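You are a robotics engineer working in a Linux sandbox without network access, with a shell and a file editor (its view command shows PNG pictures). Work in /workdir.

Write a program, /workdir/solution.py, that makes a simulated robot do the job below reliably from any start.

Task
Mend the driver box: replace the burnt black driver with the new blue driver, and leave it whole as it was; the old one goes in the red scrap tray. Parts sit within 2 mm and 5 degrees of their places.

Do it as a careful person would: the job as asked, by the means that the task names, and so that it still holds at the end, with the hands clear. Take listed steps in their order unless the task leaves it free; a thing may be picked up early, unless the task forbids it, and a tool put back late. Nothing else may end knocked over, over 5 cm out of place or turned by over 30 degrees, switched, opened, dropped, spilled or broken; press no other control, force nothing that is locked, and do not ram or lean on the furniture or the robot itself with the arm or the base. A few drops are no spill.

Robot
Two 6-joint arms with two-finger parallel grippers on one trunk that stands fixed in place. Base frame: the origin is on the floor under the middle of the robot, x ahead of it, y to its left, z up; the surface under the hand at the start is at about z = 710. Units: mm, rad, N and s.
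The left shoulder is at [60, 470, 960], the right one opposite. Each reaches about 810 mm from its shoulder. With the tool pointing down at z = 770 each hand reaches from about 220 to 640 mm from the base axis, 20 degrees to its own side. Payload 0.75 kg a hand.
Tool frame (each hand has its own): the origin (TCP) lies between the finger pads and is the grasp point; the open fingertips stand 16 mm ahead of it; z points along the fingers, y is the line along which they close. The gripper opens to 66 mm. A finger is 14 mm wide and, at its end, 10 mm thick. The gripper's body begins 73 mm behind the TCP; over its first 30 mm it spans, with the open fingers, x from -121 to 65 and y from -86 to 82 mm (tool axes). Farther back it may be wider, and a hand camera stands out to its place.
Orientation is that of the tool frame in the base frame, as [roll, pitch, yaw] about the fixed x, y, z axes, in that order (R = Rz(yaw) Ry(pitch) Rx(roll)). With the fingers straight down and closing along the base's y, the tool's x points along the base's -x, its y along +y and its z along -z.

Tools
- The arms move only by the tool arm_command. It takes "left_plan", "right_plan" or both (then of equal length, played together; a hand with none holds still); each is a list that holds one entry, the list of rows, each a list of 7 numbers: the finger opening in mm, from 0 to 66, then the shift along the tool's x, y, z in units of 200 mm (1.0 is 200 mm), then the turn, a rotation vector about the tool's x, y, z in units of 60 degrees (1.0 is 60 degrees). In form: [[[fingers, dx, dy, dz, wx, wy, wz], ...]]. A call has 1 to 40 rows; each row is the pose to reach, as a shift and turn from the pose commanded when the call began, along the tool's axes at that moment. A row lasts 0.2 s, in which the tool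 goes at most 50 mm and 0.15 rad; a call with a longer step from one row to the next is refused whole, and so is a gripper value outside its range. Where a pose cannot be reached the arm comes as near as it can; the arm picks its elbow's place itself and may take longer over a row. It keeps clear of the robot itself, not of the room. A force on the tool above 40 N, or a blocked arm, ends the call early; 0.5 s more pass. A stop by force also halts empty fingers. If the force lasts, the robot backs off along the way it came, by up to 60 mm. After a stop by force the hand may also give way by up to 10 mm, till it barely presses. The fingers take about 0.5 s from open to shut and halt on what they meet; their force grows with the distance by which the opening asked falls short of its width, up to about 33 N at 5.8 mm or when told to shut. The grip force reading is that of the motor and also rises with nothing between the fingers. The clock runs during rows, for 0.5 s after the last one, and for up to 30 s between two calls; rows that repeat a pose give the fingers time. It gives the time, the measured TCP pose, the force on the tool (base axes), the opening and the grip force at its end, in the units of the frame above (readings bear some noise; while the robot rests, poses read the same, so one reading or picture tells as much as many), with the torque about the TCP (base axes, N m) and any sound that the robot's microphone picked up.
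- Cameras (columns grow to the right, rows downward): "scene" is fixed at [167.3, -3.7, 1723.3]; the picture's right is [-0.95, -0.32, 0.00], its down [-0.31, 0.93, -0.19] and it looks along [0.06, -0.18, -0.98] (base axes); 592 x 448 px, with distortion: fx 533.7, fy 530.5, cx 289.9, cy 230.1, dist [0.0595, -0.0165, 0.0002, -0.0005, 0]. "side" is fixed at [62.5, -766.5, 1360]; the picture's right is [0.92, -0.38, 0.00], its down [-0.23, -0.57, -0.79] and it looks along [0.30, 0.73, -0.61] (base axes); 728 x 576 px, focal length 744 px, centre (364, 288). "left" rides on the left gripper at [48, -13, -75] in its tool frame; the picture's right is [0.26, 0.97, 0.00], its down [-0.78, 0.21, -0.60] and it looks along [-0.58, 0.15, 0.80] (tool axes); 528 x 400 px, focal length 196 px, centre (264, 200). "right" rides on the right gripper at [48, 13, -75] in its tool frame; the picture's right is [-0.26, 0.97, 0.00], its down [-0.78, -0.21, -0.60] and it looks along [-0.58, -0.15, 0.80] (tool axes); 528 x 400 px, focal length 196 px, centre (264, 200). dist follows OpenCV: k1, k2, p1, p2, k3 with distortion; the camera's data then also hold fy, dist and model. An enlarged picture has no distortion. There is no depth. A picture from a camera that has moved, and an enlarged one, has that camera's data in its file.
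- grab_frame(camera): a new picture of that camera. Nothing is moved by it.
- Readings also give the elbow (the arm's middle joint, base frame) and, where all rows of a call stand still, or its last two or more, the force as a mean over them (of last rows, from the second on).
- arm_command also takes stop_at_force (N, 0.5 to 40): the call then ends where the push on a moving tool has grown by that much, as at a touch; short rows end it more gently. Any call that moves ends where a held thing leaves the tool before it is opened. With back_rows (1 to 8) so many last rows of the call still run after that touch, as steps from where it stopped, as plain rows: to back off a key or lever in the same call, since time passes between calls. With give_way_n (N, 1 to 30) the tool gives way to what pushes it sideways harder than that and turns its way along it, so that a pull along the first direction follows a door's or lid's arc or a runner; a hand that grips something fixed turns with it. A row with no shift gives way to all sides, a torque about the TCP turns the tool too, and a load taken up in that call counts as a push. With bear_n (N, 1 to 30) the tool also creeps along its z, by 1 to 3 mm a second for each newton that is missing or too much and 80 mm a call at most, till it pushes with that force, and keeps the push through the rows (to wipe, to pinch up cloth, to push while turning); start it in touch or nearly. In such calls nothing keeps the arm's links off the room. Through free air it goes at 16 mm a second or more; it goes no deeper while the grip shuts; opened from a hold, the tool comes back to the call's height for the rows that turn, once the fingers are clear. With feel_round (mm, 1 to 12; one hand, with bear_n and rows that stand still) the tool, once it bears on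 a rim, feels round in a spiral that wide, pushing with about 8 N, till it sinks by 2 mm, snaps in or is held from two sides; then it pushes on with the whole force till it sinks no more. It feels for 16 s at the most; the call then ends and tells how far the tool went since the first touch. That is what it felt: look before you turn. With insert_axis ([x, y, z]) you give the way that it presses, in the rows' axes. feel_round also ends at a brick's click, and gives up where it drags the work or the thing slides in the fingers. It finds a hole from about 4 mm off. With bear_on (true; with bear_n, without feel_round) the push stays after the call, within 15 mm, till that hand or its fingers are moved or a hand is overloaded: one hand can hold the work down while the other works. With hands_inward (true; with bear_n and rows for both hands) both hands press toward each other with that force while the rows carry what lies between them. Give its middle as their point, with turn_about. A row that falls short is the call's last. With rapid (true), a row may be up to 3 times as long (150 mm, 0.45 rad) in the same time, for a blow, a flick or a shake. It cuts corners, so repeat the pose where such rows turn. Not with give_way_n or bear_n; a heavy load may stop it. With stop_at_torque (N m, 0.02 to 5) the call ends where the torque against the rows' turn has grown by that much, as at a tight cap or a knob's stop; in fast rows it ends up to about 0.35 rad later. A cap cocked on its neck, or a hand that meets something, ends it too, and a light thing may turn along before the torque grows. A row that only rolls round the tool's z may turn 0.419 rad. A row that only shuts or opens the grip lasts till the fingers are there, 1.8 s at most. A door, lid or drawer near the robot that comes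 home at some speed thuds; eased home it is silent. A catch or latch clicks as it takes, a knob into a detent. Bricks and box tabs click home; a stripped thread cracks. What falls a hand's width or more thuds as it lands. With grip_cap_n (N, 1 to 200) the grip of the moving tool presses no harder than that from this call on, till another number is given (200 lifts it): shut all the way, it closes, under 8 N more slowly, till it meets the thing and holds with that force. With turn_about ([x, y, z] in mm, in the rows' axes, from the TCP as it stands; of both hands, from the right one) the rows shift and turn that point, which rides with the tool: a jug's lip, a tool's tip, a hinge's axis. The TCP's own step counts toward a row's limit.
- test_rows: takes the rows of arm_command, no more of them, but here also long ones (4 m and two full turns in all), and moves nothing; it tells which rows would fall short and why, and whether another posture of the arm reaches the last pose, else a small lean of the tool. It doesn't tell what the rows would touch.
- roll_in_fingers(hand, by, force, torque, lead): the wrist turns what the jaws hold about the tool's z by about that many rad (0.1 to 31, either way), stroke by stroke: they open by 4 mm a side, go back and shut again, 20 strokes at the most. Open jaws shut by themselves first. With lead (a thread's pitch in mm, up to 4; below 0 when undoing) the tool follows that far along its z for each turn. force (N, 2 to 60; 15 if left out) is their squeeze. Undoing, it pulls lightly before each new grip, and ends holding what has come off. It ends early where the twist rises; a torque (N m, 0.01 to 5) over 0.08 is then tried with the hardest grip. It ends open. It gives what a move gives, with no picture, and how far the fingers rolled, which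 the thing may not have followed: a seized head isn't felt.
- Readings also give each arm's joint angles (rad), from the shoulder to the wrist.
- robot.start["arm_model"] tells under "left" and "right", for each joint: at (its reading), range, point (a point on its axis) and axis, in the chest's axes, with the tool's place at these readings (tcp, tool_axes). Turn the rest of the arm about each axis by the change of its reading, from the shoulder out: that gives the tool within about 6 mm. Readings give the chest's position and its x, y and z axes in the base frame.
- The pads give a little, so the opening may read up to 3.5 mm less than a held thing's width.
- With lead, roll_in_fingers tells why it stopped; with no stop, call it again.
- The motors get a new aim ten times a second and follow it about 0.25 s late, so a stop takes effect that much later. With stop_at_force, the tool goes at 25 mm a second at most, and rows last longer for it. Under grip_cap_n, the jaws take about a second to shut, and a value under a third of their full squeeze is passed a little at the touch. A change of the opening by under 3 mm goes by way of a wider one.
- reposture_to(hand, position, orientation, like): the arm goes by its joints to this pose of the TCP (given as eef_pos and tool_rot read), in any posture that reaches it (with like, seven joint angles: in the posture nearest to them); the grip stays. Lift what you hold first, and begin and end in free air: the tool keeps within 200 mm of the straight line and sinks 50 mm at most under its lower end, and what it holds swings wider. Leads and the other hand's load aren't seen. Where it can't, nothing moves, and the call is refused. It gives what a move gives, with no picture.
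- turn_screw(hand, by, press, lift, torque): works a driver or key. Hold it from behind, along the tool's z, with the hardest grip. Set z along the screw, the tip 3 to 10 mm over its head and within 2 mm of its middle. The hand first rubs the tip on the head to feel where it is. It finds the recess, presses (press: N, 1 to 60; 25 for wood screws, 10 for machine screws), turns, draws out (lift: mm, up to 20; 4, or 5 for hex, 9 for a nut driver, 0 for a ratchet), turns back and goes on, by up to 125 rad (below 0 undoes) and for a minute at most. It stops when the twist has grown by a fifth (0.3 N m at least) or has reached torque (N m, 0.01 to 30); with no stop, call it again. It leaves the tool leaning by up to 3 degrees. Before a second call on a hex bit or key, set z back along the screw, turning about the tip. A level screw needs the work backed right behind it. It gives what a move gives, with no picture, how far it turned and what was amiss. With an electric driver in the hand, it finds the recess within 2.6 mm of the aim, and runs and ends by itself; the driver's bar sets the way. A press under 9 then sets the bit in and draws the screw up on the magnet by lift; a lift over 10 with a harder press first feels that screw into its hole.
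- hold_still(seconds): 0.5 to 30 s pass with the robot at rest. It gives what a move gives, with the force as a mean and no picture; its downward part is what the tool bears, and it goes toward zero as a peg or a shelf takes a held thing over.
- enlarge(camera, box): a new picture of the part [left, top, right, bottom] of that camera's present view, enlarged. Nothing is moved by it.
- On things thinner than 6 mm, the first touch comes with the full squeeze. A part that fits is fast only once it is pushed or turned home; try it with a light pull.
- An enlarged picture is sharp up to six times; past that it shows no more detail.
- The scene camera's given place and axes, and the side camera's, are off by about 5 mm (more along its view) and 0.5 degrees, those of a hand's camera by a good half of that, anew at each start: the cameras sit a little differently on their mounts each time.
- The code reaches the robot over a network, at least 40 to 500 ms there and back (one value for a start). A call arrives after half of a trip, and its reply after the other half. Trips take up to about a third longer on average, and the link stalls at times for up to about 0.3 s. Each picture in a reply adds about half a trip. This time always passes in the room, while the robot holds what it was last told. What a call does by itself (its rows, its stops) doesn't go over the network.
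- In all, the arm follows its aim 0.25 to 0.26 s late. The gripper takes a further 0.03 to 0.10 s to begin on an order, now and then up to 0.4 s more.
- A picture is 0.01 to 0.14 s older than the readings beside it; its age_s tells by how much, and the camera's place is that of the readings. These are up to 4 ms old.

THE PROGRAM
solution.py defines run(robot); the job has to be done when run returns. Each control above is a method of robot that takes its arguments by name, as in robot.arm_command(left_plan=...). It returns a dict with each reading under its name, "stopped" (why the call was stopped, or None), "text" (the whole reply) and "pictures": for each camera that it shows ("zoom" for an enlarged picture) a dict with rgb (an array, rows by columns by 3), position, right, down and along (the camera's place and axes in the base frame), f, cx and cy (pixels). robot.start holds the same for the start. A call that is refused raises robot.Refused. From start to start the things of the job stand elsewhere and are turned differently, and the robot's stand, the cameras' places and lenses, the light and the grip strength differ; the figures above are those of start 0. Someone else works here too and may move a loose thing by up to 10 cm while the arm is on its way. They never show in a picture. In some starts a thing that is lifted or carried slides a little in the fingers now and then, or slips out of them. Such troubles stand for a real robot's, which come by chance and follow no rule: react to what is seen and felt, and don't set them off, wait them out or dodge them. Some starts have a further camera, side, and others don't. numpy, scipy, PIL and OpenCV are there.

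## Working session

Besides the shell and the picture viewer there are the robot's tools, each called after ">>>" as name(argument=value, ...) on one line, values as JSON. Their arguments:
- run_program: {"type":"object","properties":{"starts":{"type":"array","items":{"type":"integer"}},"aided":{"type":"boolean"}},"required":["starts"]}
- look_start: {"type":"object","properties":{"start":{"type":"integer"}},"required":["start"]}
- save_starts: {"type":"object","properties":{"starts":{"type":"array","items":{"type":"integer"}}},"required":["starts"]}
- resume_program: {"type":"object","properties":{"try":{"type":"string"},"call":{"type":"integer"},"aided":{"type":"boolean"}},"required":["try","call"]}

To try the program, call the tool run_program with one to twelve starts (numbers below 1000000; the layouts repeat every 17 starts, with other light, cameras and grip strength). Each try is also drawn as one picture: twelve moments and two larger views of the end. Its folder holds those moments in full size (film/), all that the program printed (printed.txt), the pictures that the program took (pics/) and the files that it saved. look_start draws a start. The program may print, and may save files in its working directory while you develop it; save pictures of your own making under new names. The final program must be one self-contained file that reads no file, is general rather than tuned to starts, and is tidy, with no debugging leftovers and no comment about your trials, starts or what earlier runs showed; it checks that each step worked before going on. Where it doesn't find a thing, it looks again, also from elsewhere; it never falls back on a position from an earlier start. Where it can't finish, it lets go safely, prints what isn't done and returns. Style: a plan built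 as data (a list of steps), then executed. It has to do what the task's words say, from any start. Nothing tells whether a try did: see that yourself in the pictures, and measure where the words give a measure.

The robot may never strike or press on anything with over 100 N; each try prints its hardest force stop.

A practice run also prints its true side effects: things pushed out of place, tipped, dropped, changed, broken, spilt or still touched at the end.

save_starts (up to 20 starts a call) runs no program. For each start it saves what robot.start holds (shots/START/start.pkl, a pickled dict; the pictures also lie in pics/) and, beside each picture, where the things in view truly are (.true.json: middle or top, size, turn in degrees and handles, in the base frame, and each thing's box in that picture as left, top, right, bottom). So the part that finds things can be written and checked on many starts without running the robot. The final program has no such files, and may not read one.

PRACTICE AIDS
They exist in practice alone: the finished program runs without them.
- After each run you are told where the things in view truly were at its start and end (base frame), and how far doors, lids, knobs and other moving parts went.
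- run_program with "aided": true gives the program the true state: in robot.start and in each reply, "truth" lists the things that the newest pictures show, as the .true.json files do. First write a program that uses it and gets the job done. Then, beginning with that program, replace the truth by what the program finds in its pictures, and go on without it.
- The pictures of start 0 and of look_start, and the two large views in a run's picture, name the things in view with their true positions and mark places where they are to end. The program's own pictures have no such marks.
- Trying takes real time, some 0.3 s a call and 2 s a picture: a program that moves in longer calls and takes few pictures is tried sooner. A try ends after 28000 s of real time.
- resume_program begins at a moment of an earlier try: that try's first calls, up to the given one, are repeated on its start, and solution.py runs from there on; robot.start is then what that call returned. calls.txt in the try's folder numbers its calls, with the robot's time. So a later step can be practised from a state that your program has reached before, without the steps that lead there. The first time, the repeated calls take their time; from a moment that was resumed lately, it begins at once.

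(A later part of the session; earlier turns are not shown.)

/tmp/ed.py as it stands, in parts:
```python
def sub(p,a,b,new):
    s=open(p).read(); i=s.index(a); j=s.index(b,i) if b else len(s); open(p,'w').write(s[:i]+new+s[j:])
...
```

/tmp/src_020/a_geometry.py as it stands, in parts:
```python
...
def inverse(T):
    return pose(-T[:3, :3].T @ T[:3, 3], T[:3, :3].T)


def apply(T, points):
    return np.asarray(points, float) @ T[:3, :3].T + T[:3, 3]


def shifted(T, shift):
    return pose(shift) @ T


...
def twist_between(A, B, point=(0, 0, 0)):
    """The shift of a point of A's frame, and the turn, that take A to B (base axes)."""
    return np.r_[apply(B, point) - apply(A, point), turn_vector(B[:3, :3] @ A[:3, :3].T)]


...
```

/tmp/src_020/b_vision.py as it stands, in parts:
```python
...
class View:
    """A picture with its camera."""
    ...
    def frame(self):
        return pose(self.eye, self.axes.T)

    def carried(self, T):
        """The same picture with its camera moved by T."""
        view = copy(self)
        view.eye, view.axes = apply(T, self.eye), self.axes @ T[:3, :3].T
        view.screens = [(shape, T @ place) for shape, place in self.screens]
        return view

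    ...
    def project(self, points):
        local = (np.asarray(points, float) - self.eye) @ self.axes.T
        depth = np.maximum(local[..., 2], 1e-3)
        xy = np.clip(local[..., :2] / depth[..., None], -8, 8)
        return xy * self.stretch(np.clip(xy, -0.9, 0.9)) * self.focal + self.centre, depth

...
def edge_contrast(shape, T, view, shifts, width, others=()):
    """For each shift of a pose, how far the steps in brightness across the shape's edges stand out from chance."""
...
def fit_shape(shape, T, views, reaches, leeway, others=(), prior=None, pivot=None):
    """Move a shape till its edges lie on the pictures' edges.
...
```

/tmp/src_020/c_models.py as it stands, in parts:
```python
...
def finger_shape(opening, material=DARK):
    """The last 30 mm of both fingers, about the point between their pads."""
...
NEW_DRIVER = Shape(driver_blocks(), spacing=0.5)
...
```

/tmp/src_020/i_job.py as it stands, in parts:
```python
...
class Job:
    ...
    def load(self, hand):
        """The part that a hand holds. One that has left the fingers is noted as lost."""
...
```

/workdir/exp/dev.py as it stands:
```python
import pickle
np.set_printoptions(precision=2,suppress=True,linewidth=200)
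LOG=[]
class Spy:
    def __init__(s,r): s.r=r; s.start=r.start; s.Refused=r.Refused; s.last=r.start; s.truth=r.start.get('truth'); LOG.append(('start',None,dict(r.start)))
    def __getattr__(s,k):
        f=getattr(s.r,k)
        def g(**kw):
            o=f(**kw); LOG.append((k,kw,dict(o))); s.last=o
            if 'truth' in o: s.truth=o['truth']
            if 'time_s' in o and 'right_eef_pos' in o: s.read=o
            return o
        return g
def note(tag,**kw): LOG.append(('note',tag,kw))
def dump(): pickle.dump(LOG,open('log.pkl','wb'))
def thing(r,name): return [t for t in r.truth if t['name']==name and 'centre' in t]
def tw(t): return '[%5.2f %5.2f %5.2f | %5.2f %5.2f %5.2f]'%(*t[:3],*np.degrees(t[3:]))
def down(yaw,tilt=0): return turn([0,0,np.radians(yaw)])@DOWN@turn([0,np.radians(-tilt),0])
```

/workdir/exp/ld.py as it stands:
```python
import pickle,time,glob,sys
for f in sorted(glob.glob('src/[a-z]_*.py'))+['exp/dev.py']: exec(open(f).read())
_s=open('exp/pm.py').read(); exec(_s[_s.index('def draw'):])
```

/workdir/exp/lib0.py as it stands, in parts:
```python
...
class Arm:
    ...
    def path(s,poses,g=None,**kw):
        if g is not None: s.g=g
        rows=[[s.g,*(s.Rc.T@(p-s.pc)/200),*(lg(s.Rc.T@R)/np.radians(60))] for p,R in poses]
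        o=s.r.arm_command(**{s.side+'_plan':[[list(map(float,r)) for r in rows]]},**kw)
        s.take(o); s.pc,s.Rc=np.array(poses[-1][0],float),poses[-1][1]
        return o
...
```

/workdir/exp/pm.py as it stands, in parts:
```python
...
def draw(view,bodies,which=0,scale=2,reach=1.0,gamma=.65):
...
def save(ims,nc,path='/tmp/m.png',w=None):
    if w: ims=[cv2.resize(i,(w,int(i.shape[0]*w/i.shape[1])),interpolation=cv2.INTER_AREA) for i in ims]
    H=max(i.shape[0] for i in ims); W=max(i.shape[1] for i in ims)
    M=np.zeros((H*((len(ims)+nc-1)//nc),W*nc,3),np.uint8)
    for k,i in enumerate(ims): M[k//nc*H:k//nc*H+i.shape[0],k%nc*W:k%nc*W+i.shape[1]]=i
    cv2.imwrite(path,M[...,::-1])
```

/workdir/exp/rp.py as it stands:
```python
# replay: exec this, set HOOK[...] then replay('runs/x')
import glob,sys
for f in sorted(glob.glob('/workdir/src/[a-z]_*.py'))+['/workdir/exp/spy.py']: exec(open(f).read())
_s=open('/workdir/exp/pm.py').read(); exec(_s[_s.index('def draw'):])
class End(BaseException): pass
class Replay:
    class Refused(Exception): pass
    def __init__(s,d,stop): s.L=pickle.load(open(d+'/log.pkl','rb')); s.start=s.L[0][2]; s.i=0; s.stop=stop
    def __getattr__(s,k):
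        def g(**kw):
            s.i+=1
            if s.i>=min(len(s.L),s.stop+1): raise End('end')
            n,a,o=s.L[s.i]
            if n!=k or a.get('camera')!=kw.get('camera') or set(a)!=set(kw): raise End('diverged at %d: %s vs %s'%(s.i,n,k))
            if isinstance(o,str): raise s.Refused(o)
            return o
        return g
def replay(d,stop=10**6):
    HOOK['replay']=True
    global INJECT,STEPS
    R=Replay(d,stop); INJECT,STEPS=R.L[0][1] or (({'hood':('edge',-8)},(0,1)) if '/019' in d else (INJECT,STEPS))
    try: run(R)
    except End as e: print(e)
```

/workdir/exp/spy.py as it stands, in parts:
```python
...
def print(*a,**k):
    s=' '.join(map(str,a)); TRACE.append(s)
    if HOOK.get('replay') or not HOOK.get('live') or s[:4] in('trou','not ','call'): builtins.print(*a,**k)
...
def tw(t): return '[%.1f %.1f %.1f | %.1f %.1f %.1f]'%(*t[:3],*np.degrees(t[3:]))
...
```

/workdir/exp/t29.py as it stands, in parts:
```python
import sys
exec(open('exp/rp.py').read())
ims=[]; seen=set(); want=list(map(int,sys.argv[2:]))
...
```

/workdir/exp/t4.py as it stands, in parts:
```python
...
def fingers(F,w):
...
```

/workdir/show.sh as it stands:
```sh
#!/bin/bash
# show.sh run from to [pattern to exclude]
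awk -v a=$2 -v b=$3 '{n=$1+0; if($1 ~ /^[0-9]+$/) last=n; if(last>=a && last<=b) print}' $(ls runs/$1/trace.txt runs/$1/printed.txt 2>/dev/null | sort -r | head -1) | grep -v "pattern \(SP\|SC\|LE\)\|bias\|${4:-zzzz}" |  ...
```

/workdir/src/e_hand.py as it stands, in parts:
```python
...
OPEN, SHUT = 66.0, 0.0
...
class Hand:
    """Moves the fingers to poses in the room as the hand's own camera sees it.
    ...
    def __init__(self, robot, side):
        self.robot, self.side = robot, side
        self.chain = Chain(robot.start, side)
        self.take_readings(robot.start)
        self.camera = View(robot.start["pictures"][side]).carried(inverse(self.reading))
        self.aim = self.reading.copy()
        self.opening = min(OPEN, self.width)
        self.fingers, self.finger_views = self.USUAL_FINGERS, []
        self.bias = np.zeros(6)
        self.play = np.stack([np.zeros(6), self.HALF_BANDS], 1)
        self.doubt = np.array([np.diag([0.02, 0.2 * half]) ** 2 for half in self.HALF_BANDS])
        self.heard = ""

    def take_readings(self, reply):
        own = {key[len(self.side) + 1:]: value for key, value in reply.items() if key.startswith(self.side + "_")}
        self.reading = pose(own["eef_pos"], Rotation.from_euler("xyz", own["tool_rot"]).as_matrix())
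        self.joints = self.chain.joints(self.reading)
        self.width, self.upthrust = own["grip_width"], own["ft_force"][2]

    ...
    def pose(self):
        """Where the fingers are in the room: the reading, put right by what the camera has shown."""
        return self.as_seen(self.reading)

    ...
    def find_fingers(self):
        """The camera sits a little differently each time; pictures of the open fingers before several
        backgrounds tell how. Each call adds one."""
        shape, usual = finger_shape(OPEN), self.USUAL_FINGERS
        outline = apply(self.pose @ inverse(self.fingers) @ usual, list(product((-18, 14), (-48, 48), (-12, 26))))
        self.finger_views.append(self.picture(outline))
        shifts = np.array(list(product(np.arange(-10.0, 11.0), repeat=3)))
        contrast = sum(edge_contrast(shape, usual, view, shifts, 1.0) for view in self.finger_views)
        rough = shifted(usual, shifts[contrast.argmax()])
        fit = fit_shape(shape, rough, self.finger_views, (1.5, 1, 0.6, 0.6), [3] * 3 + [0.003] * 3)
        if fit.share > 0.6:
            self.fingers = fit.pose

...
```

```bash
cd /workdir; python - <<'E'
import pickle,numpy as np
np.set_printoptions(precision=2,suppress=True,linewidth=200)
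for r,cs in (('103',range(174,181)),('106',range(216,223)),('104',range(136,142)),('102',range(131,138))):
    L=pickle.load(open(f'runs/020_start{r}/log.pkl','rb'))
    for i in cs:
        k,a,o=L[i]
        if k=='arm_command':
            s=list(a)[0][:-5]; rows=np.array(list(a.values())[0][0]); 
            print(r,i,len(rows),rows[-1][0],rows[-1][1:4]*200,rows[-1][4:]*60,'F',o[s+'_ft_force'],'T',o[s+'_wrist_torque'],o[s+'_eef_pos'],[l for l in o['text'].splitlines() if 'heard' in l])
    print()
E
tail -12 runs/020_start103/printed.txt; tail -5 runs/020_start103/calls.txt
```

```text
103 174 13 0.0 [12.47  5.26 26.1 ] [-1.65  1.75  0.35] F [-6.3, -7.1, 17.7] T [0.24, 0.12, -0.14] [451.1, -51.0, 789.9] []
103 175 8 0.0 [ 7.06  4.7  12.74] [-1.16  1.26  0.14] F [1.1, -1.8, 28.3] T [-0.1, 0.38, -0.01] [450.9, -52.3, 785.8] ['heard: snap']
103 176 3 0.0 [-20.01 -14.7  -48.03] [ 3.59 -4.   -0.22] F [-0.5, -0.5, -5.2] T [0.12, -0.19, -0.05] [450.7, -52.8, 786.4] []
103 178 2 0.0 [-1.7  -0.8  -1.89] [ 0.14 -0.18 -0.13] F [-3.7, -3.1, -2.5] T [0.1, -0.14, -0.13] [450.7, -52.5, 787.6] ['heard: pop']
103 179 4 66.0 [0. 0. 0.] [0. 0. 0.] F [-1.9, -1.3, 0.0] T [0.01, -0.04, 0.04] [451.6, -51.9, 788.6] []
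103 180 6 66.0 [-13.25  -4.8  -59.06] [ 1.   -0.74 -0.22] F [1.1, -0.4, -2.1] T [0.09, -0.05, 0.02] [452.4, -51.3, 837.5] []

106 216 11 0.0 [ 5.71  3.68 24.05] [-1.22  1.65  0.06] F [-2.7, -3.6, 17.7] T [-0.21, -0.18, 0.01] [309.9, -14.3, 789.2] []
106 217 6 0.0 [ 4.06  2.4  11.36] [-0.75  1.19  0.01] F [-0.2, 2.1, 22.9] T [-0.01, -0.56, -0.07] [309.2, -12.2, 784.5] ['heard: snap']
106 218 2 0.0 [-15.83  -6.85 -42.36] [ 3.02 -4.66 -0.47] F [1.4, 2.9, -1.1] T [0.06, -0.07, -0.05] [309.0, -12.0, 784.2] []
106 220 2 0.0 [-2.55 -0.41 -9.72] [ 0.38 -1.04 -0.04] F [3.5, 6.7, -3.9] T [-0.09, -0.01, 0.05] [308.8, -12.0, 784.3] ['heard: pop']
106 221 4 66.0 [0. 0. 0.] [0. 0. 0.] F [2.1, 3.2, -2.4] T [-0.01, -0.03, 0.03] [308.8, -11.8, 784.9] []
106 222 6 66.0 [ -1.66  -0.53 -48.44] [ 0.29 -0.22  0.18] F [-0.4, -0.1, -3.0] T [0.09, -0.06, -0.02] [309.0, -12.2, 830.4] []

104 136 13 0.0 [-10.63   5.    26.42] [-1.26 -2.03 -0.34] F [0.6, -0.3, 17.3] T [0.18, -0.36, -0.04] [356.7, -6.3, 786.8] ['heard: snap']
104 137 2 0.0 [ 14.12  -8.64 -34.13] [2.37 3.4  0.18] F [-0.7, -0.8, -0.6] T [0.07, -0.45, 0.07] [356.6, -6.4, 786.7] []
104 139 2 0.0 [-0.16  4.71  2.07] [-0.51 -0.07  0.08] F [2.2, -1.7, -0.9] T [-0.03, -0.67, 0.03] [356.6, -6.3, 786.8] []
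104 140 4 66.0 [0. 0. 0.] [0. 0. 0.] F [0.2, -2.1, -1.4] T [-0.09, -0.13, 0.02] [354.4, -6.9, 787.0] []
104 141 6 66.0 [ 10.45  -3.54 -60.25] [ 0.89  1.34 -0.29] F [-1.6, 0.5, -2.9] T [-0.14, -0.07, 0.01] [354.5, -6.5, 832.0] []

102 132 10 0.0 [ 6.64  3.46 20.79] [-1.38  1.5   0.06] F [-3.4, -4.5, 18.2] T [0.02, -0.37, 0.0] [304.9, -57.5, 783.2] ['heard: snap']
102 133 2 0.0 [-12.02  -5.52 -26.9 ] [ 1.97 -2.97 -0.17] F [-1.3, -1.6, -4.7] T [0.3, -0.39, -0.01] [304.5, -57.4, 783.3] []
102 135 2 0.0 [-0.71 -1.31 -0.29] [ 0.02 -0.41  0.05] F [-1.1, -1.6, -6.2] T [-0.08, -0.6, -0.08] [304.5, -57.4, 783.3] []
102 136 4 66.0 [0. 0. 0.] [0. 0. 0.] F [-1.0, -1.5, -2.1] T [-0.01, 0.03, 0.05] [304.1, -56.6, 783.6] []
102 137 6 66.0 [ -7.1    1.01 -57.42] [ 0.7  -0.78 -0.24] F [-1.0, 0.4, -3.5] T [0.12, -0.07, -0.01] [303.4, -55.3, 831.4] []

trouble: the fingers shut to 17 mm, which is not on the new driver
trouble: the right arm stopped in row 5 (right hand): the held thing left the tool; the commanded pose is now the measured one
trouble: the hood slipped out of the fingers
calls 182 pics 61 robot time 397.8 real 596 cpu 87
178 386.2 s arm_command
179 387.8 s arm_command
180 389.7 s arm_command
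181 389.8 s grab_frame
182 397.8 s arm_command
```

```bash
cd /workdir; cat exp/t17.py; sed -n '/def draw/,$p' exp/pm.py; ./show.sh 020_start105 0 16 "zzz" | grep finger
```

```text
exec(open('exp/ld.py').read())
np.set_printoptions(precision=2,suppress=True,linewidth=200)
class R:
    def __init__(s,L): s.start=L[0][2]
for d in sorted(glob.glob('runs/015_*')):
    L=pickle.load(open(d+'/log.pkl','rb'))
    for side in('left','right'):
        r=R(L); h=Hand(r,side); n=0
        for k,a,o in L[1:]:
            if k=='arm_command': h.take_readings(o)
            if k=='enlarge' and a['camera']==side and n<3:
                n+=1; r.enlarge=lambda **kw:o; old=h.reading; h.find_fingers()
                v=h.finger_views; f=fit_shape(finger_shape(OPEN),h.fingers,v,(.6,),[3]*3+[.003]*3)
                print(d,side,n,h.fingers[:3,3],'%.2f %d'%(f.share,f.count),twist_between(old,h.reading)*(1,1,1,57,57,57))
def draw(view,bodies,which=0,scale=2,reach=1.0,gamma=.65):
    im=cv2.resize((255*(np.clip(view.rgb,0,255)/255)**gamma).astype(np.uint8),None,fx=scale,fy=scale,interpolation=cv2.INTER_CUBIC)
    for k,(shape,T) in enumerate(bodies):
        if which is not None and k!=which: continue
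        e=visible_edges(shape,T,view,[b for j,b in enumerate(bodies) if j!=k])
        if not len(e.index): continue
        m=match_edges(shape,T,e,reach); err,dep=edge_errors(apply(T,shape.points[m.index]),m)
        good=set(m.index[np.abs(err)<np.maximum(.9,.25*view.focal[0]/dep)])
        for i,u in zip(e.index,view.project(apply(T,shape.points[e.index]))[0]):
            cv2.circle(im,tuple(np.round((u*scale-.5)*8).astype(int)),9,(0,255,255) if i in good else (255,0,255),-1,cv2.LINE_AA,3)
    return im
def save(ims,nc,path='/tmp/m.png',w=None):
    if w: ims=[cv2.resize(i,(w,int(i.shape[0]*w/i.shape[1])),interpolation=cv2.INTER_AREA) for i in ims]
    H=max(i.shape[0] for i in ims); W=max(i.shape[1] for i in ims)
    M=np.zeros((H*((len(ims)+nc-1)//nc),W*nc,3),np.uint8)
    for k,i in enumerate(ims): M[k//nc*H:k//nc*H+i.shape[0],k%nc*W:k%nc*W+i.shape[1]]=i
    cv2.imwrite(path,M[...,::-1])
    1   0.0 finger fit 0.95 94
    1   0.0 fingers left [ 3.03  1.91 -0.59]
    3   9.2 finger fit 0.97 192
    3   9.2 fingers left [ 3.05  1.91 -0.69]
    4   9.2 finger fit 0.83 90
    4   9.2 fingers right [ 4.9   2.38 -6.76]
    6  16.5 finger fit 0.84 185
    6  16.5 fingers right [ 4.84  2.52 -6.53]
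   11  29.4 finger fit 0.98 291
   11  29.4 fingers left [ 3.05  1.92 -0.69]
   16  48.6 finger fit 0.83 273
   16  48.6 fingers right [ 4.83  2.57 -6.48]
```

```bash
cd /workdir; cat > exp/t30.py <<'E'
exec(open('exp/ld.py').read())
_s=open('/workdir/exp/pm.py').read(); exec(_s[_s.index('def draw'):])
np.set_printoptions(precision=2,suppress=True,linewidth=200)
import sys
class R:
    def __init__(s,L): s.start=L[0][2]
ims=[]
for d in sys.argv[1:]:
    L=pickle.load(open('runs/'+d+'/log.pkl','rb'))
    for side in('left','right'):
        r=R(L); h=Hand(r,side); n=0
        for k,a,o in L[1:]:
            if k=='arm_command': h.take_readings(o)
            if k=='enlarge' and a['camera']==side and n<3:
                n+=1; r.enlarge=lambda **kw:o; h.find_fingers()
        v=h.finger_views; f=fit_shape(finger_shape(OPEN),h.fingers,v,(.6,),[3]*3+[.003]*3)
        g=fit_shape(finger_shape(OPEN),h.fingers,v,(1.5,1,.6,.6),[5]*3+[.02]*3)
        print(d,side,h.fingers[:3,3],'%.2f %d'%(f.share,f.count),'| free',twist_between(np.eye(4),g.pose)*(1,1,1,57,57,57),'%.2f %d'%(g.share,g.count),h.camera.eye,h.camera.focal,h.camera.radial)
        if side=='right': ims+=[draw(v[k],[(finger_shape(OPEN),h.fingers)],scale=2,reach=.6) for k in (1,2)]
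save(ims[:4],2,w=900)
E
python exp/t30.py 020_start105 020_start106 020_start102 020_start103 020_start104 020_start108
```

```text
020_start105 left [ 3.05  1.92 -0.69] 0.98 291 | free [ 3.08  1.96 -0.74  0.08  0.04  0.38] 0.98 291 [ 47.57 -12.19 -74.68] [195.6 195.6] [0. 0. 0.]
020_start105 right [ 4.83  2.57 -6.48] 0.85 280 | free [ 4.82  2.78 -6.42  0.46  0.52  1.46] 0.85 279 [ 47.81  12.   -73.92] [195.6 195.6] [0. 0. 0.]
020_start106 left [ 1.12 -0.21  2.08] 1.00 279 | free [ 1.15 -0.15  2.02  0.45  0.2   0.02] 1.00 279 [ 47.55 -12.29 -74.41] [195.6 195.6] [0. 0. 0.]
020_start106 right [ 6.66  1.05 -6.61] 0.96 315 | free [ 6.68  1.02 -6.64 -0.28  0.25  0.02] 0.96 315 [ 48.2   12.54 -74.02] [195.6 195.6] [0. 0. 0.]
020_start102 left [ 8.34  0.22 -3.31] 0.98 308 | free [ 8.35  0.24 -3.32 -0.09  0.31  0.29] 0.98 308 [ 48.95 -12.36 -74.54] [195.6 195.6] [0. 0. 0.]
020_start102 right [2.43 3.66 2.54] 0.99 272 | free [ 2.45  3.64  2.52 -0.13  0.32 -0.02] 0.99 272 [ 47.91  13.13 -74.05] [195.6 195.6] [0. 0. 0.]
020_start103 left [ 0.9  -2.44  4.68] 0.93 252 | free [ 0.92 -2.38  4.63  0.22  0.15  0.25] 0.93 251 [ 49.25 -13.39 -74.7 ] [195.6 195.6] [0. 0. 0.]
020_start103 right [5.46 0.11 0.69] 0.94 281 | free [ 5.47  0.1   0.67 -0.01  0.05 -0.17] 0.94 283 [ 48.49  13.12 -73.66] [195.6 195.6] [0. 0. 0.]
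020_start104 left [2.1  0.03 0.83] 0.96 283 | free [ 2.11  0.02  0.84  0.08  0.2  -0.15] 0.96 283 [ 48.4  -13.84 -74.55] [195.6 195.6] [0. 0. 0.]
020_start104 right [ 1.27 -0.02 -0.84] 0.93 283 | free [ 1.25  0.02 -0.81  0.11 -0.02  0.18] 0.93 283 [ 48.72  13.09 -73.95] [195.6 195.6] [0. 0. 0.]Traceback (most recent call last):
  File "/workdir/exp/t30.py", line 13, in <module>
    if k=='arm_command': h.take_readings(o)
                         ~~~~~~~~~~~~~~~^^^
  File "<string>", line 41, in take_readings
AttributeError: 'str' object has no attribute 'items'
```

View /tmp/m.png

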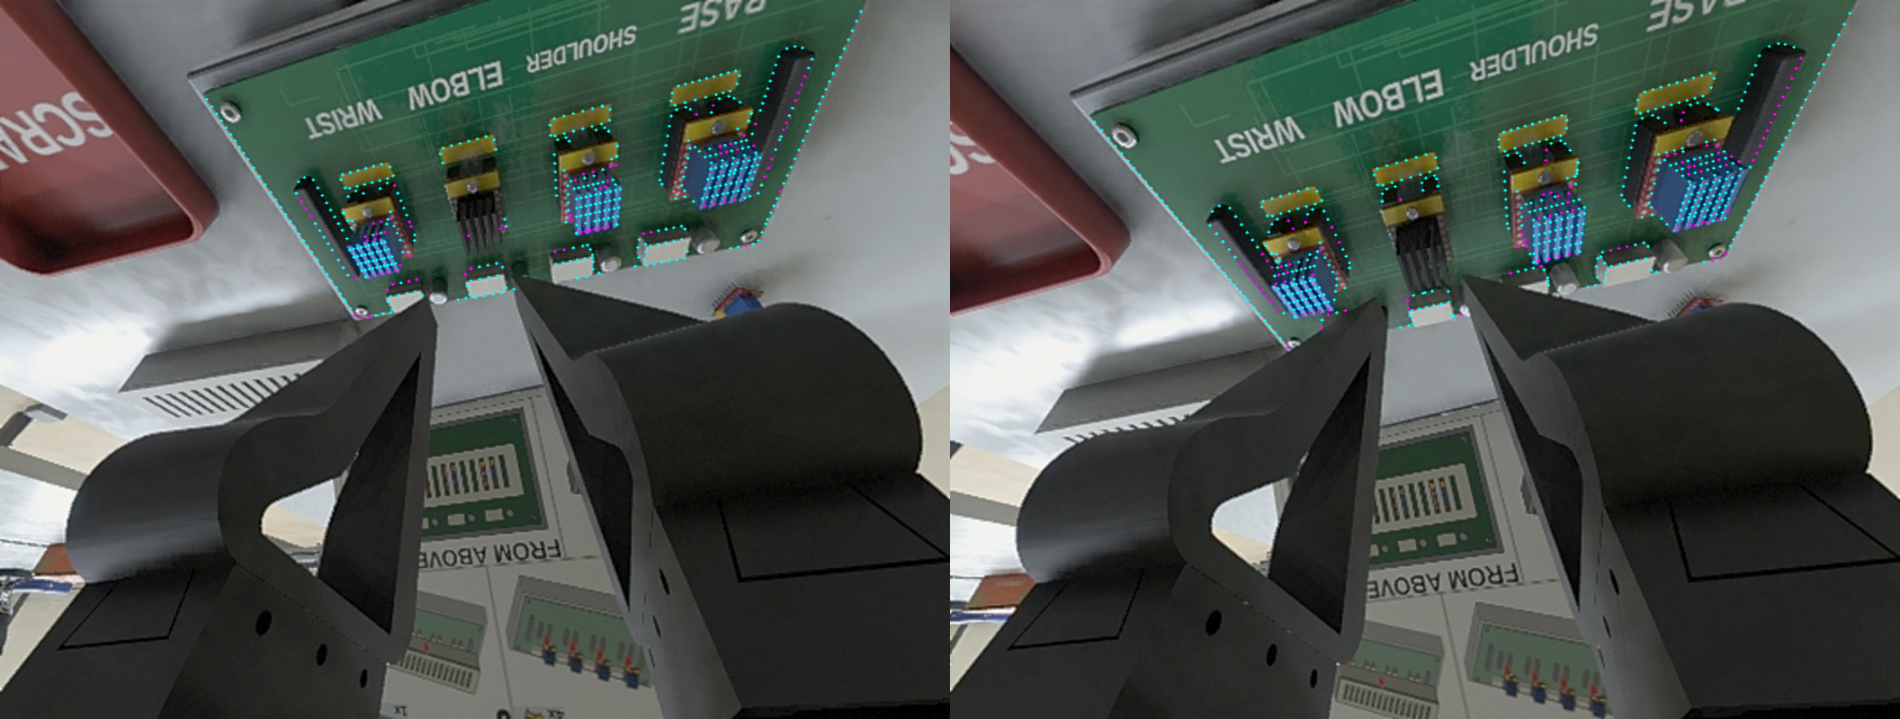

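```bash
cd /workdir; python exp/t30.py 020_start105 020_start106 >/dev/null
```

```text
(no output)
```

View /tmp/m.png

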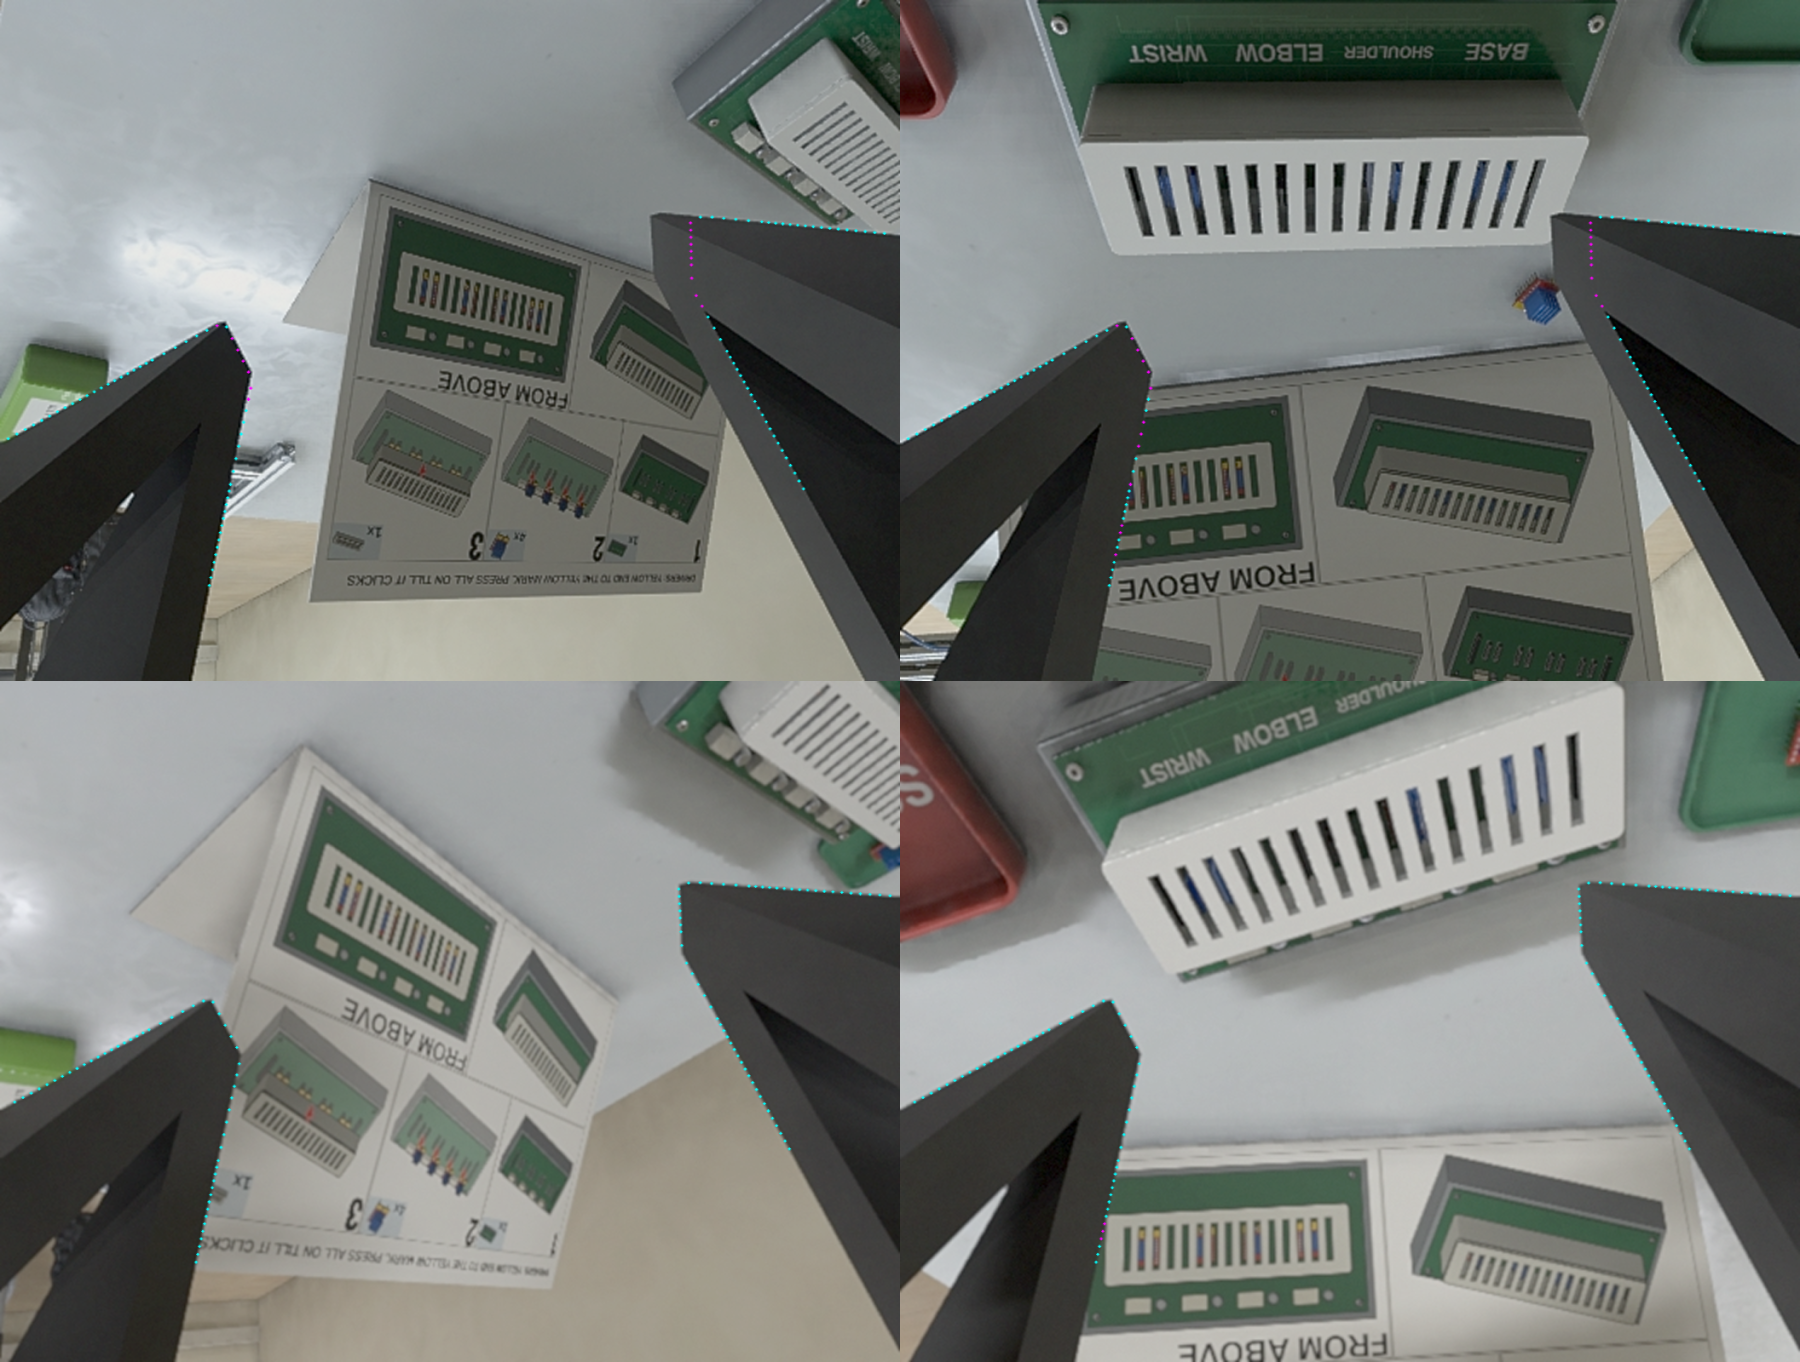

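```bash
cd /workdir; cat > exp/t31.py <<'E'
exec(open('exp/ld.py').read())
np.set_printoptions(precision=2,suppress=True,linewidth=200)
import sys,os
class R:
    def __init__(s,L): s.start=L[0][2]
if not os.path.exists('/tmp/fv.pkl'):
    out=[]
    for d in sorted(glob.glob('runs/01[5-9]_*')+glob.glob('runs/02*')):
        L=pickle.load(open(d+'/log.pkl','rb'))
        for side in('left','right'):
            P=[o for k,a,o in L[1:25] if k=='enlarge' and a['camera']==side][:3]
            out.append((d,side,L[0][2],P))
    pickle.dump(out,open('/tmp/fv.pkl','wb'))
for d,side,start,P in pickle.load(open('/tmp/fv.pkl','rb')):
    r=R([(0,0,start)]); h=Hand(r,side); V=[]
    for o in P:
        v=View(o['pictures']['zoom']); V.append(v.carried(inverse(v.frame@inverse(h.camera.frame))))
    shape,usual=finger_shape(OPEN),h.USUAL_FINGERS
    shifts = np.array(list(product(np.arange(-10.0, 11.0), repeat=3)))
    c=sum(edge_contrast(shape, usual, view, shifts, 1.0) for view in V)
    res=[]
    for k in range(4):
        s=shifts[c.argmax()]; m=c.max(); c[np.abs(shifts-s).max(1)<2.5]=-1e9
        f=fit_shape(shape, shifted(usual,s), V, (1.5, 1, 0.6, 0.6), [3] * 3 + [0.003] * 3)
        res.append('%.1f %s>%s %.2f'%(m,s,f.pose[:3,3].round(1),f.share))
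    print(d[5:],side[0],' | '.join(res))
E
python exp/t31.py
```

```text
015_start17 l 27.6 [-1. -1.  0.]>[ 3.3 -1.1 -2.5] 0.93 | 27.2 [ 0. -1. -3.]>[ 3.3 -1.1 -2.5] 0.93 | 23.2 [ 2. -4. -9.]>[  5.7  -4.5 -10.2] 0.85 | 23.0 [-2. -1.  3.]>[ 3.3 -1.1 -2.5] 0.93
015_start17 r 28.1 [-1.  1.  3.]>[3.2 0.7 0.8] 0.99 | 27.7 [0. 1. 0.]>[3.2 0.7 0.7] 0.99 | 23.4 [ 1.  1. -3.]>[3.2 0.7 0.7] 0.99 | 23.3 [-2.  1.  6.]>[2.1 1.4 3.9] 0.77
015_start19 l 27.4 [-2. -3.  1.]>[ 2.4 -3.  -1.2] 0.96 | 26.9 [-1. -3. -2.]>[ 2.4 -3.  -1.2] 0.96 | 25.0 [-2. -3.  4.]>[ 2.4 -3.  -1.2] 0.96 | 22.6 [ 0. -3. -5.]>[ 2.4 -3.  -1.2] 0.96
015_start19 r 26.7 [ 2.  1. -2.]>[ 5.5  1.4 -3.6] 0.98 | 25.1 [1. 1. 1.]>[ 5.5  1.4 -3.6] 0.98 | 24.4 [ 2.  2. -5.]>[ 5.5  1.4 -3.6] 0.98 | 20.3 [ 4.  4. -9.]>[  8.    4.8 -11.6] 0.83
015_start23 l 27.8 [3. 1. 3.]>[6.9 0.9 1.7] 0.97 | 26.6 [4. 1. 0.]>[6.9 0.9 1.7] 0.97 | 25.5 [2. 1. 6.]>[6.9 0.9 1.7] 0.97 | 23.9 [ 5. -2. -4.]>[ 9.  -2.4 -5.7] 0.82
015_start23 r 25.6 [2. 3. 2.]>[5.4 2.6 1. ] 0.92 | 23.7 [ 2.  3. -1.]>[5.4 2.6 1. ] 0.92 | 23.7 [1. 2. 5.]>[5.4 2.6 1. ] 0.92 | 19.4 [ 4.  5. -5.]>[ 8.   6.1 -7.5] 0.79
015_start24 l 24.8 [-1. -6. -1.]>[ 3.2 -6.  -3.4] 0.94 | 24.1 [ 0. -6. -4.]>[ 3.2 -6.  -3.4] 0.94 | 20.8 [-1. -6.  2.]>[ 3.2 -6.  -3.4] 0.94 | 19.9 [ 1. -6. -7.]>[ 3.2 -6.  -3.4] 0.94
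015_start24 r 25.2 [2. 1. 0.]>[ 5.5  0.6 -1.5] 0.91 | 23.5 [ 2.  1. -3.]>[ 5.5  0.6 -1.5] 0.91 | 22.4 [1. 1. 3.]>[ 5.5  0.6 -1.5] 0.91 | 19.9 [ 4.  3. -8.]>[ 8.   4.  -9.6] 0.81
016_start19 l 27.5 [-2. -3.  1.]>[ 2.4 -3.  -1.2] 0.96 | 26.9 [-1. -3. -2.]>[ 2.4 -3.  -1.2] 0.96 | 24.9 [-2. -3.  4.]>[ 2.4 -3.  -1.2] 0.96 | 22.5 [ 0. -3. -5.]>[ 2.4 -3.  -1.2] 0.96
016_start19 r 26.6 [ 2.  1. -2.]>[ 5.5  1.4 -3.5] 0.98 | 25.1 [1. 1. 1.]>[ 5.5  1.4 -3.5] 0.98 | 24.3 [ 2.  2. -5.]>[ 5.5  1.4 -3.6] 0.98 | 20.2 [ 4.  4. -9.]>[  8.    4.8 -11.6] 0.83
016_start2 l 28.1 [0. 0. 0.]>[ 4.   0.6 -1.6] 0.98 | 27.2 [ 1.  0. -3.]>[ 4.   0.6 -1.6] 0.97 | 25.3 [-1.  1.  3.]>[ 4.   0.6 -1.6] 0.97 | 23.4 [ 2. -2. -6.]>[ 6.3 -2.6 -9. ] 0.84
016_start2 r 27.1 [-1.  2.  1.]>[ 3.   2.1 -0.7] 0.97 | 25.6 [ 0.  2. -2.]>[ 3.   2.1 -0.8] 0.97 | 25.4 [-2.  2.  4.]>[ 3.   2.1 -0.7] 0.97 | 21.6 [-3.  3.  7.]>[1.4 3.1 4. ] 0.74
016_start24 l 24.7 [-1. -6. -1.]>[ 3.2 -6.  -3.4] 0.95 | 24.1 [ 0. -6. -4.]>[ 3.2 -6.  -3.4] 0.95 | 20.9 [-1. -6.  2.]>[ 3.2 -6.  -3.4] 0.95 | 19.9 [ 1. -6. -7.]>[ 3.2 -6.  -3.4] 0.95
016_start24 r 25.2 [2. 1. 0.]>[ 5.5  0.6 -1.5] 0.91 | 23.5 [ 2.  1. -3.]>[ 5.5  0.6 -1.5] 0.91 | 22.4 [1. 1. 3.]>[ 5.5  0.6 -1.5] 0.91 | 20.0 [ 4.  3. -8.]>[ 8.   4.  -9.5] 0.81
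016_start5 l 28.6 [-2. -1.  2.]>[ 2.1 -0.8 -0.2] 0.98 | 28.5 [-1. -1. -1.]>[ 2.1 -0.8 -0.2] 0.98 | 24.0 [ 0. -1. -4.]>[ 2.1 -0.8 -0.2] 0.98 | 24.0 [-3. -1.  5.]>[ 2.1 -0.8 -0.2] 0.98
016_start5 r 26.5 [-1.  0.  2.]>[ 2.8 -0.3  1. ] 0.94 | 25.8 [ 0.  0. -1.]>[ 2.8 -0.3  0.9] 0.94 | 24.1 [-2.  0.  5.]>[ 2.8 -0.3  1. ] 0.94 | 22.3 [ 1.  2. -4.]>[ 5.2  2.9 -6.8] 0.84
017_start24 l 24.7 [-1. -6. -1.]>[ 3.2 -6.  -3.4] 0.95 | 24.1 [ 0. -6. -4.]>[ 3.2 -6.  -3.4] 0.95 | 20.9 [-1. -6.  2.]>[ 3.2 -6.  -3.4] 0.95 | 19.9 [ 1. -6. -7.]>[ 3.2 -6.  -3.4] 0.95
017_start24 r 25.3 [2. 1. 0.]>[ 5.5  0.6 -1.5] 0.92 | 23.5 [ 2.  1. -3.]>[ 5.5  0.6 -1.5] 0.92 | 22.4 [1. 1. 3.]>[ 5.5  0.6 -1.5] 0.92 | 19.9 [ 4.  3. -8.]>[ 8.   4.  -9.6] 0.82
017_start5 l 28.6 [-2. -1.  1.]>[ 2.1 -0.8 -0.2] 0.98 | 27.9 [-1. -1. -2.]>[ 2.1 -0.8 -0.2] 0.98 | 26.5 [-2. -1.  4.]>[ 2.1 -0.8 -0.2] 0.98 | 22.7 [ 1. -3. -7.]>[ 4.6 -4.1 -8.1] 0.86
017_start5 r 26.6 [-1.  0.  2.]>[ 2.8 -0.3  0.9] 0.93 | 26.0 [ 0.  0. -1.]>[ 2.8 -0.3  0.9] 0.93 | 24.2 [-2.  0.  5.]>[ 2.8 -0.3  0.9] 0.93 | 22.5 [ 1.  2. -4.]>[ 5.2  2.9 -6.8] 0.83
018_start12 l 26.5 [ 1. -4.  0.]>[ 5.2 -4.  -2.8] 0.94 | 26.1 [ 2. -4. -3.]>[ 5.2 -4.  -2.8] 0.94 | 22.5 [  4.  -7. -10.]>[  7.8  -7.5 -11.3] 0.82 | 21.4 [ 3. -4. -6.]>[ 5.2 -4.  -2.8] 0.94
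018_start12 r 17.5 [ 0.  1. -2.]>[ 3.9  0.9 -3.4] 0.95 | 16.8 [ 1.  1. -5.]>[ 3.9  0.9 -3.4] 0.95 | 15.9 [-1.  1.  1.]>[ 3.9  0.9 -3.4] 0.95 | 14.5 [ 2.  4. -8.]>[  6.4   4.2 -11.2] 0.83
018_start3 l 28.9 [ 1.  1. -1.]>[ 4.3  1.5 -0.9] 1.00 | 28.0 [0. 2. 2.]>[ 4.3  1.5 -0.9] 1.00 | 25.3 [ 2.  1. -4.]>[ 4.3  1.5 -0.9] 1.00 | 22.9 [ 3. -1. -7.]>[ 6.6 -1.8 -8.4] 0.86
018_start3 r 28.1 [1. 2. 3.]>[4.7 1.7 2.7] 0.99 | 26.5 [2. 2. 0.]>[4.7 1.7 2.7] 0.99 | 26.1 [1. 2. 6.]>[4.7 1.7 2.7] 0.99 | 22.2 [ 3.  4. -3.]>[ 7.2  5.  -5.5] 0.85
019_start12 l 26.5 [ 1. -4.  0.]>[ 5.2 -4.  -2.8] 0.95 | 26.2 [ 2. -4. -3.]>[ 5.2 -4.  -2.8] 0.95 | 22.5 [  4.  -7. -10.]>[  7.8  -7.5 -11.3] 0.83 | 21.4 [ 2. -4. -6.]>[ 5.2 -4.  -2.8] 0.95
019_start12 r 24.8 [ 0.  1. -2.]>[ 3.9  0.9 -3.4] 0.91 | 23.8 [ 1.  1. -5.]>[ 3.9  0.9 -3.4] 0.91 | 21.8 [-1.  1.  1.]>[ 3.9  0.9 -3.4] 0.91 | 19.7 [-4.  3.  9.]>[1.2 2.5 4.4] 0.68
019_start3 l 28.9 [ 1.  1. -1.]>[ 4.3  1.5 -0.9] 1.00 | 28.0 [0. 2. 2.]>[ 4.3  1.5 -0.9] 1.00 | 25.3 [ 2.  1. -4.]>[ 4.3  1.5 -0.9] 1.00 | 22.9 [ 3. -1. -7.]>[ 6.6 -1.8 -8.4] 0.87
019_start3 r 28.2 [1. 2. 3.]>[4.7 1.7 2.7] 0.99 | 26.6 [2. 2. 0.]>[4.7 1.7 2.7] 0.99 | 26.2 [1. 2. 6.]>[4.7 1.7 2.7] 0.99 | 22.2 [ 3.  4. -3.]>[ 7.2  5.  -5.5] 0.85
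020_start102 l 27.1 [ 4.  0. -1.]>[ 8.3  0.2 -3.3] 0.98 | 26.2 [ 5.  0. -4.]>[ 8.3  0.2 -3.3] 0.98 | 23.7 [4. 0. 2.]>[ 8.3  0.2 -3.3] 0.98 | 21.9 [  7.  -3. -10.]>[ 10.6  -3.3 -11.1] 0.84
020_start102 r 27.5 [-1.  3.  3.]>[2.4 3.7 2.5] 0.99 | 26.9 [-2.  4.  6.]>[2.4 3.7 2.5] 0.99 | 25.5 [0. 4. 0.]>[2.4 3.7 2.5] 0.99 | 21.3 [-3.  4.  9.]>[1.5 4.2 5.1] 0.77
020_start103 l 26.4 [-2. -3.  4.]>[ 0.9 -2.4  4.7] 0.93 | 26.1 [-3. -2.  7.]>[ 0.9 -2.4  4.7] 0.94 | 24.1 [-2. -3.  1.]>[ 0.9 -2.4  4.7] 0.94 | 23.5 [-4. -2. 10.]>[ 0.9 -2.4  4.7] 0.94
020_start103 r 25.8 [2. 0. 1.]>[5.5 0.1 0.7] 0.94 | 25.2 [1. 0. 4.]>[5.5 0.1 0.7] 0.94 | 24.3 [ 4.  3. -6.]>[ 7.8  3.5 -7.1] 0.85 | 23.6 [ 3.  0. -2.]>[5.5 0.1 0.7] 0.94
020_start104 l 28.3 [-1.  0.  0.]>[2.1 0.  0.8] 0.96 | 28.2 [-2.  0.  3.]>[2.1 0.  0.8] 0.96 | 24.3 [ 0.  0. -3.]>[2.1 0.  0.8] 0.96 | 23.8 [-3.  0.  6.]>[2.1 0.  0.8] 0.96
020_start104 r 27.0 [-2.  0.  0.]>[ 1.3 -0.  -0.8] 0.93 | 26.0 [-3.  0.  3.]>[ 1.3 -0.  -0.8] 0.93 | 25.1 [-1.  0. -3.]>[ 1.3 -0.  -0.8] 0.93 | 21.4 [ 0.  2. -7.]>[ 3.7  3.2 -8.3] 0.83
020_start105 l 27.9 [-1.  2.  1.]>[ 3.1  1.9 -0.7] 0.98 | 27.0 [ 0.  2. -2.]>[ 3.1  1.9 -0.7] 0.98 | 25.1 [-1.  2.  4.]>[ 3.1  1.9 -0.7] 0.98 | 24.6 [ 1. -1. -6.]>[ 5.3 -1.4 -8. ] 0.86
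020_start105 r 24.7 [ 1.  2. -5.]>[ 4.8  2.6 -6.5] 0.83 | 24.7 [-1.  0.  1.]>[ 2.5 -0.7  1.1] 0.92 | 23.8 [-2. -1.  4.]>[ 2.5 -0.7  1.2] 0.92 | 22.9 [ 0.  0. -2.]>[ 2.5 -0.7  1.1] 0.92
020_start106 l 28.5 [-2.  0.  2.]>[ 1.1 -0.2  2.1] 1.00 | 28.3 [-3.  0.  5.]>[ 1.1 -0.2  2.1] 1.00 | 25.9 [-2.  0. -1.]>[ 1.1 -0.2  2.1] 1.00 | 24.2 [-4.  0.  8.]>[ 1.1 -0.2  2.1] 1.00
020_start106 r 26.8 [ 2.  1. -3.]>[ 6.7  1.  -6.6] 0.96 | 26.4 [ 3.  1. -6.]>[ 6.7  1.  -6.6] 0.96 | 22.5 [ 4.  1. -9.]>[ 6.7  1.  -6.6] 0.96 | 21.1 [1. 2. 0.]>[ 5.9  1.5 -4.3] 0.77
020_start108 l 26.6 [ 0.  1. -4.]>[ 4.2  0.6 -7.3] 0.95 | 25.7 [ 1.  1. -7.]>[ 4.2  0.6 -7.3] 0.95 | 21.7 [  1.   0. -10.]>[ 4.2  0.6 -7.3] 0.95 | 20.5 [-1.  1. -1.]>[ 4.2  0.6 -7.3] 0.95
020_start108 r 26.6 [0. 3. 4.]>[3.7 2.9 2. ] 0.95 | 25.7 [1. 3. 1.]>[3.7 2.9 2. ] 0.95 | 24.4 [-1.  3.  7.]>[3.7 2.9 2. ] 0.95 | 22.2 [ 1.  3. -2.]>[3.7 2.9 2. ] 0.95
```

```bash
cd /workdir; python - <<'E'
exec(open('exp/ed.py').read())
p='src/e_hand.py'
sub(p,'        rough = shifted(usual, shifts[contrast.argmax()])','        if fit.share > 0.6:','''        fits = []
        for _ in range(6):
            shift = shifts[contrast.argmax()]
            contrast[np.abs(shifts - shift).max(1) < 2.5] = -np.inf
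            fits.append(fit_shape(shape, shifted(usual, shift), self.finger_views, (1.5, 1, 0.6, 0.6),
                                  [3] * 3 + [0.003] * 3))
        fit = max(fits, key=lambda fit: fit.share)
''')
E
cat > exp/t32.py <<'E'
import sys
exec(open('exp/rp.py').read().replace("'/workdir/src/[a-z]_*.py'","'/tmp/src_020/[a-z]_*.py'"))
ims=[]
def h(n,o,sh,T,v,r,l,others=(),*a,**k):
    if r==(3,2,1,.6) and sh is NEW_DRIVER:
        builtins.print('>>>',n,'%.2f %d'%(o.share,o.count),tw(twist_between(T,o.pose)))
        im=draw(v[0],[(sh,o.pose)]+list(others),scale=6,reach=.6); c=(v[0].project(apply(T,sh.middle))[0]*6).astype(int)
        ims.append(im[max(0,c[1]-240):c[1]+240,max(0,c[0]-240):c[0]+240])
HOOK['fit_shape']=h
import io,contextlib
f=io.StringIO()
with contextlib.redirect_stdout(f): replay('runs/'+sys.argv[1],int(sys.argv[2]))
builtins.print('\n'.join(l for l in f.getvalue().splitlines() if l.startswith(('>>>','div'))))
save(ims,4,'/tmp/m%s.png'%sys.argv[1][-3:])
E
python exp/t32.py 020_start106 190 & python exp/t32.py 020_start104 116; wait; python - <<'E'
import cv2,numpy as np
a,b=[cv2.imread('/tmp/m%d.png'%k) for k in(106,104)]; cv2.imwrite('/tmp/m.png',np.vstack([a,b]))
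E
```

```text
>>> 84 0.48 32 [-0.1 0.0 0.4 | -0.5 -0.2 0.1]
>>> 116 0.56 39 [-0.6 0.6 1.4 | 0.5 0.2 0.4]
>>> 92 0.40 19 [-0.1 0.2 0.2 | 1.0 0.0 -0.2]
>>> 125 0.49 37 [-0.7 0.5 1.4 | 0.4 0.3 0.4]
>>> 157 0.50 35 [-0.7 0.3 1.2 | 0.2 0.5 0.1]
>>> 190 0.59 48 [-0.5 0.5 1.4 | 0.8 1.0 0.2]
```

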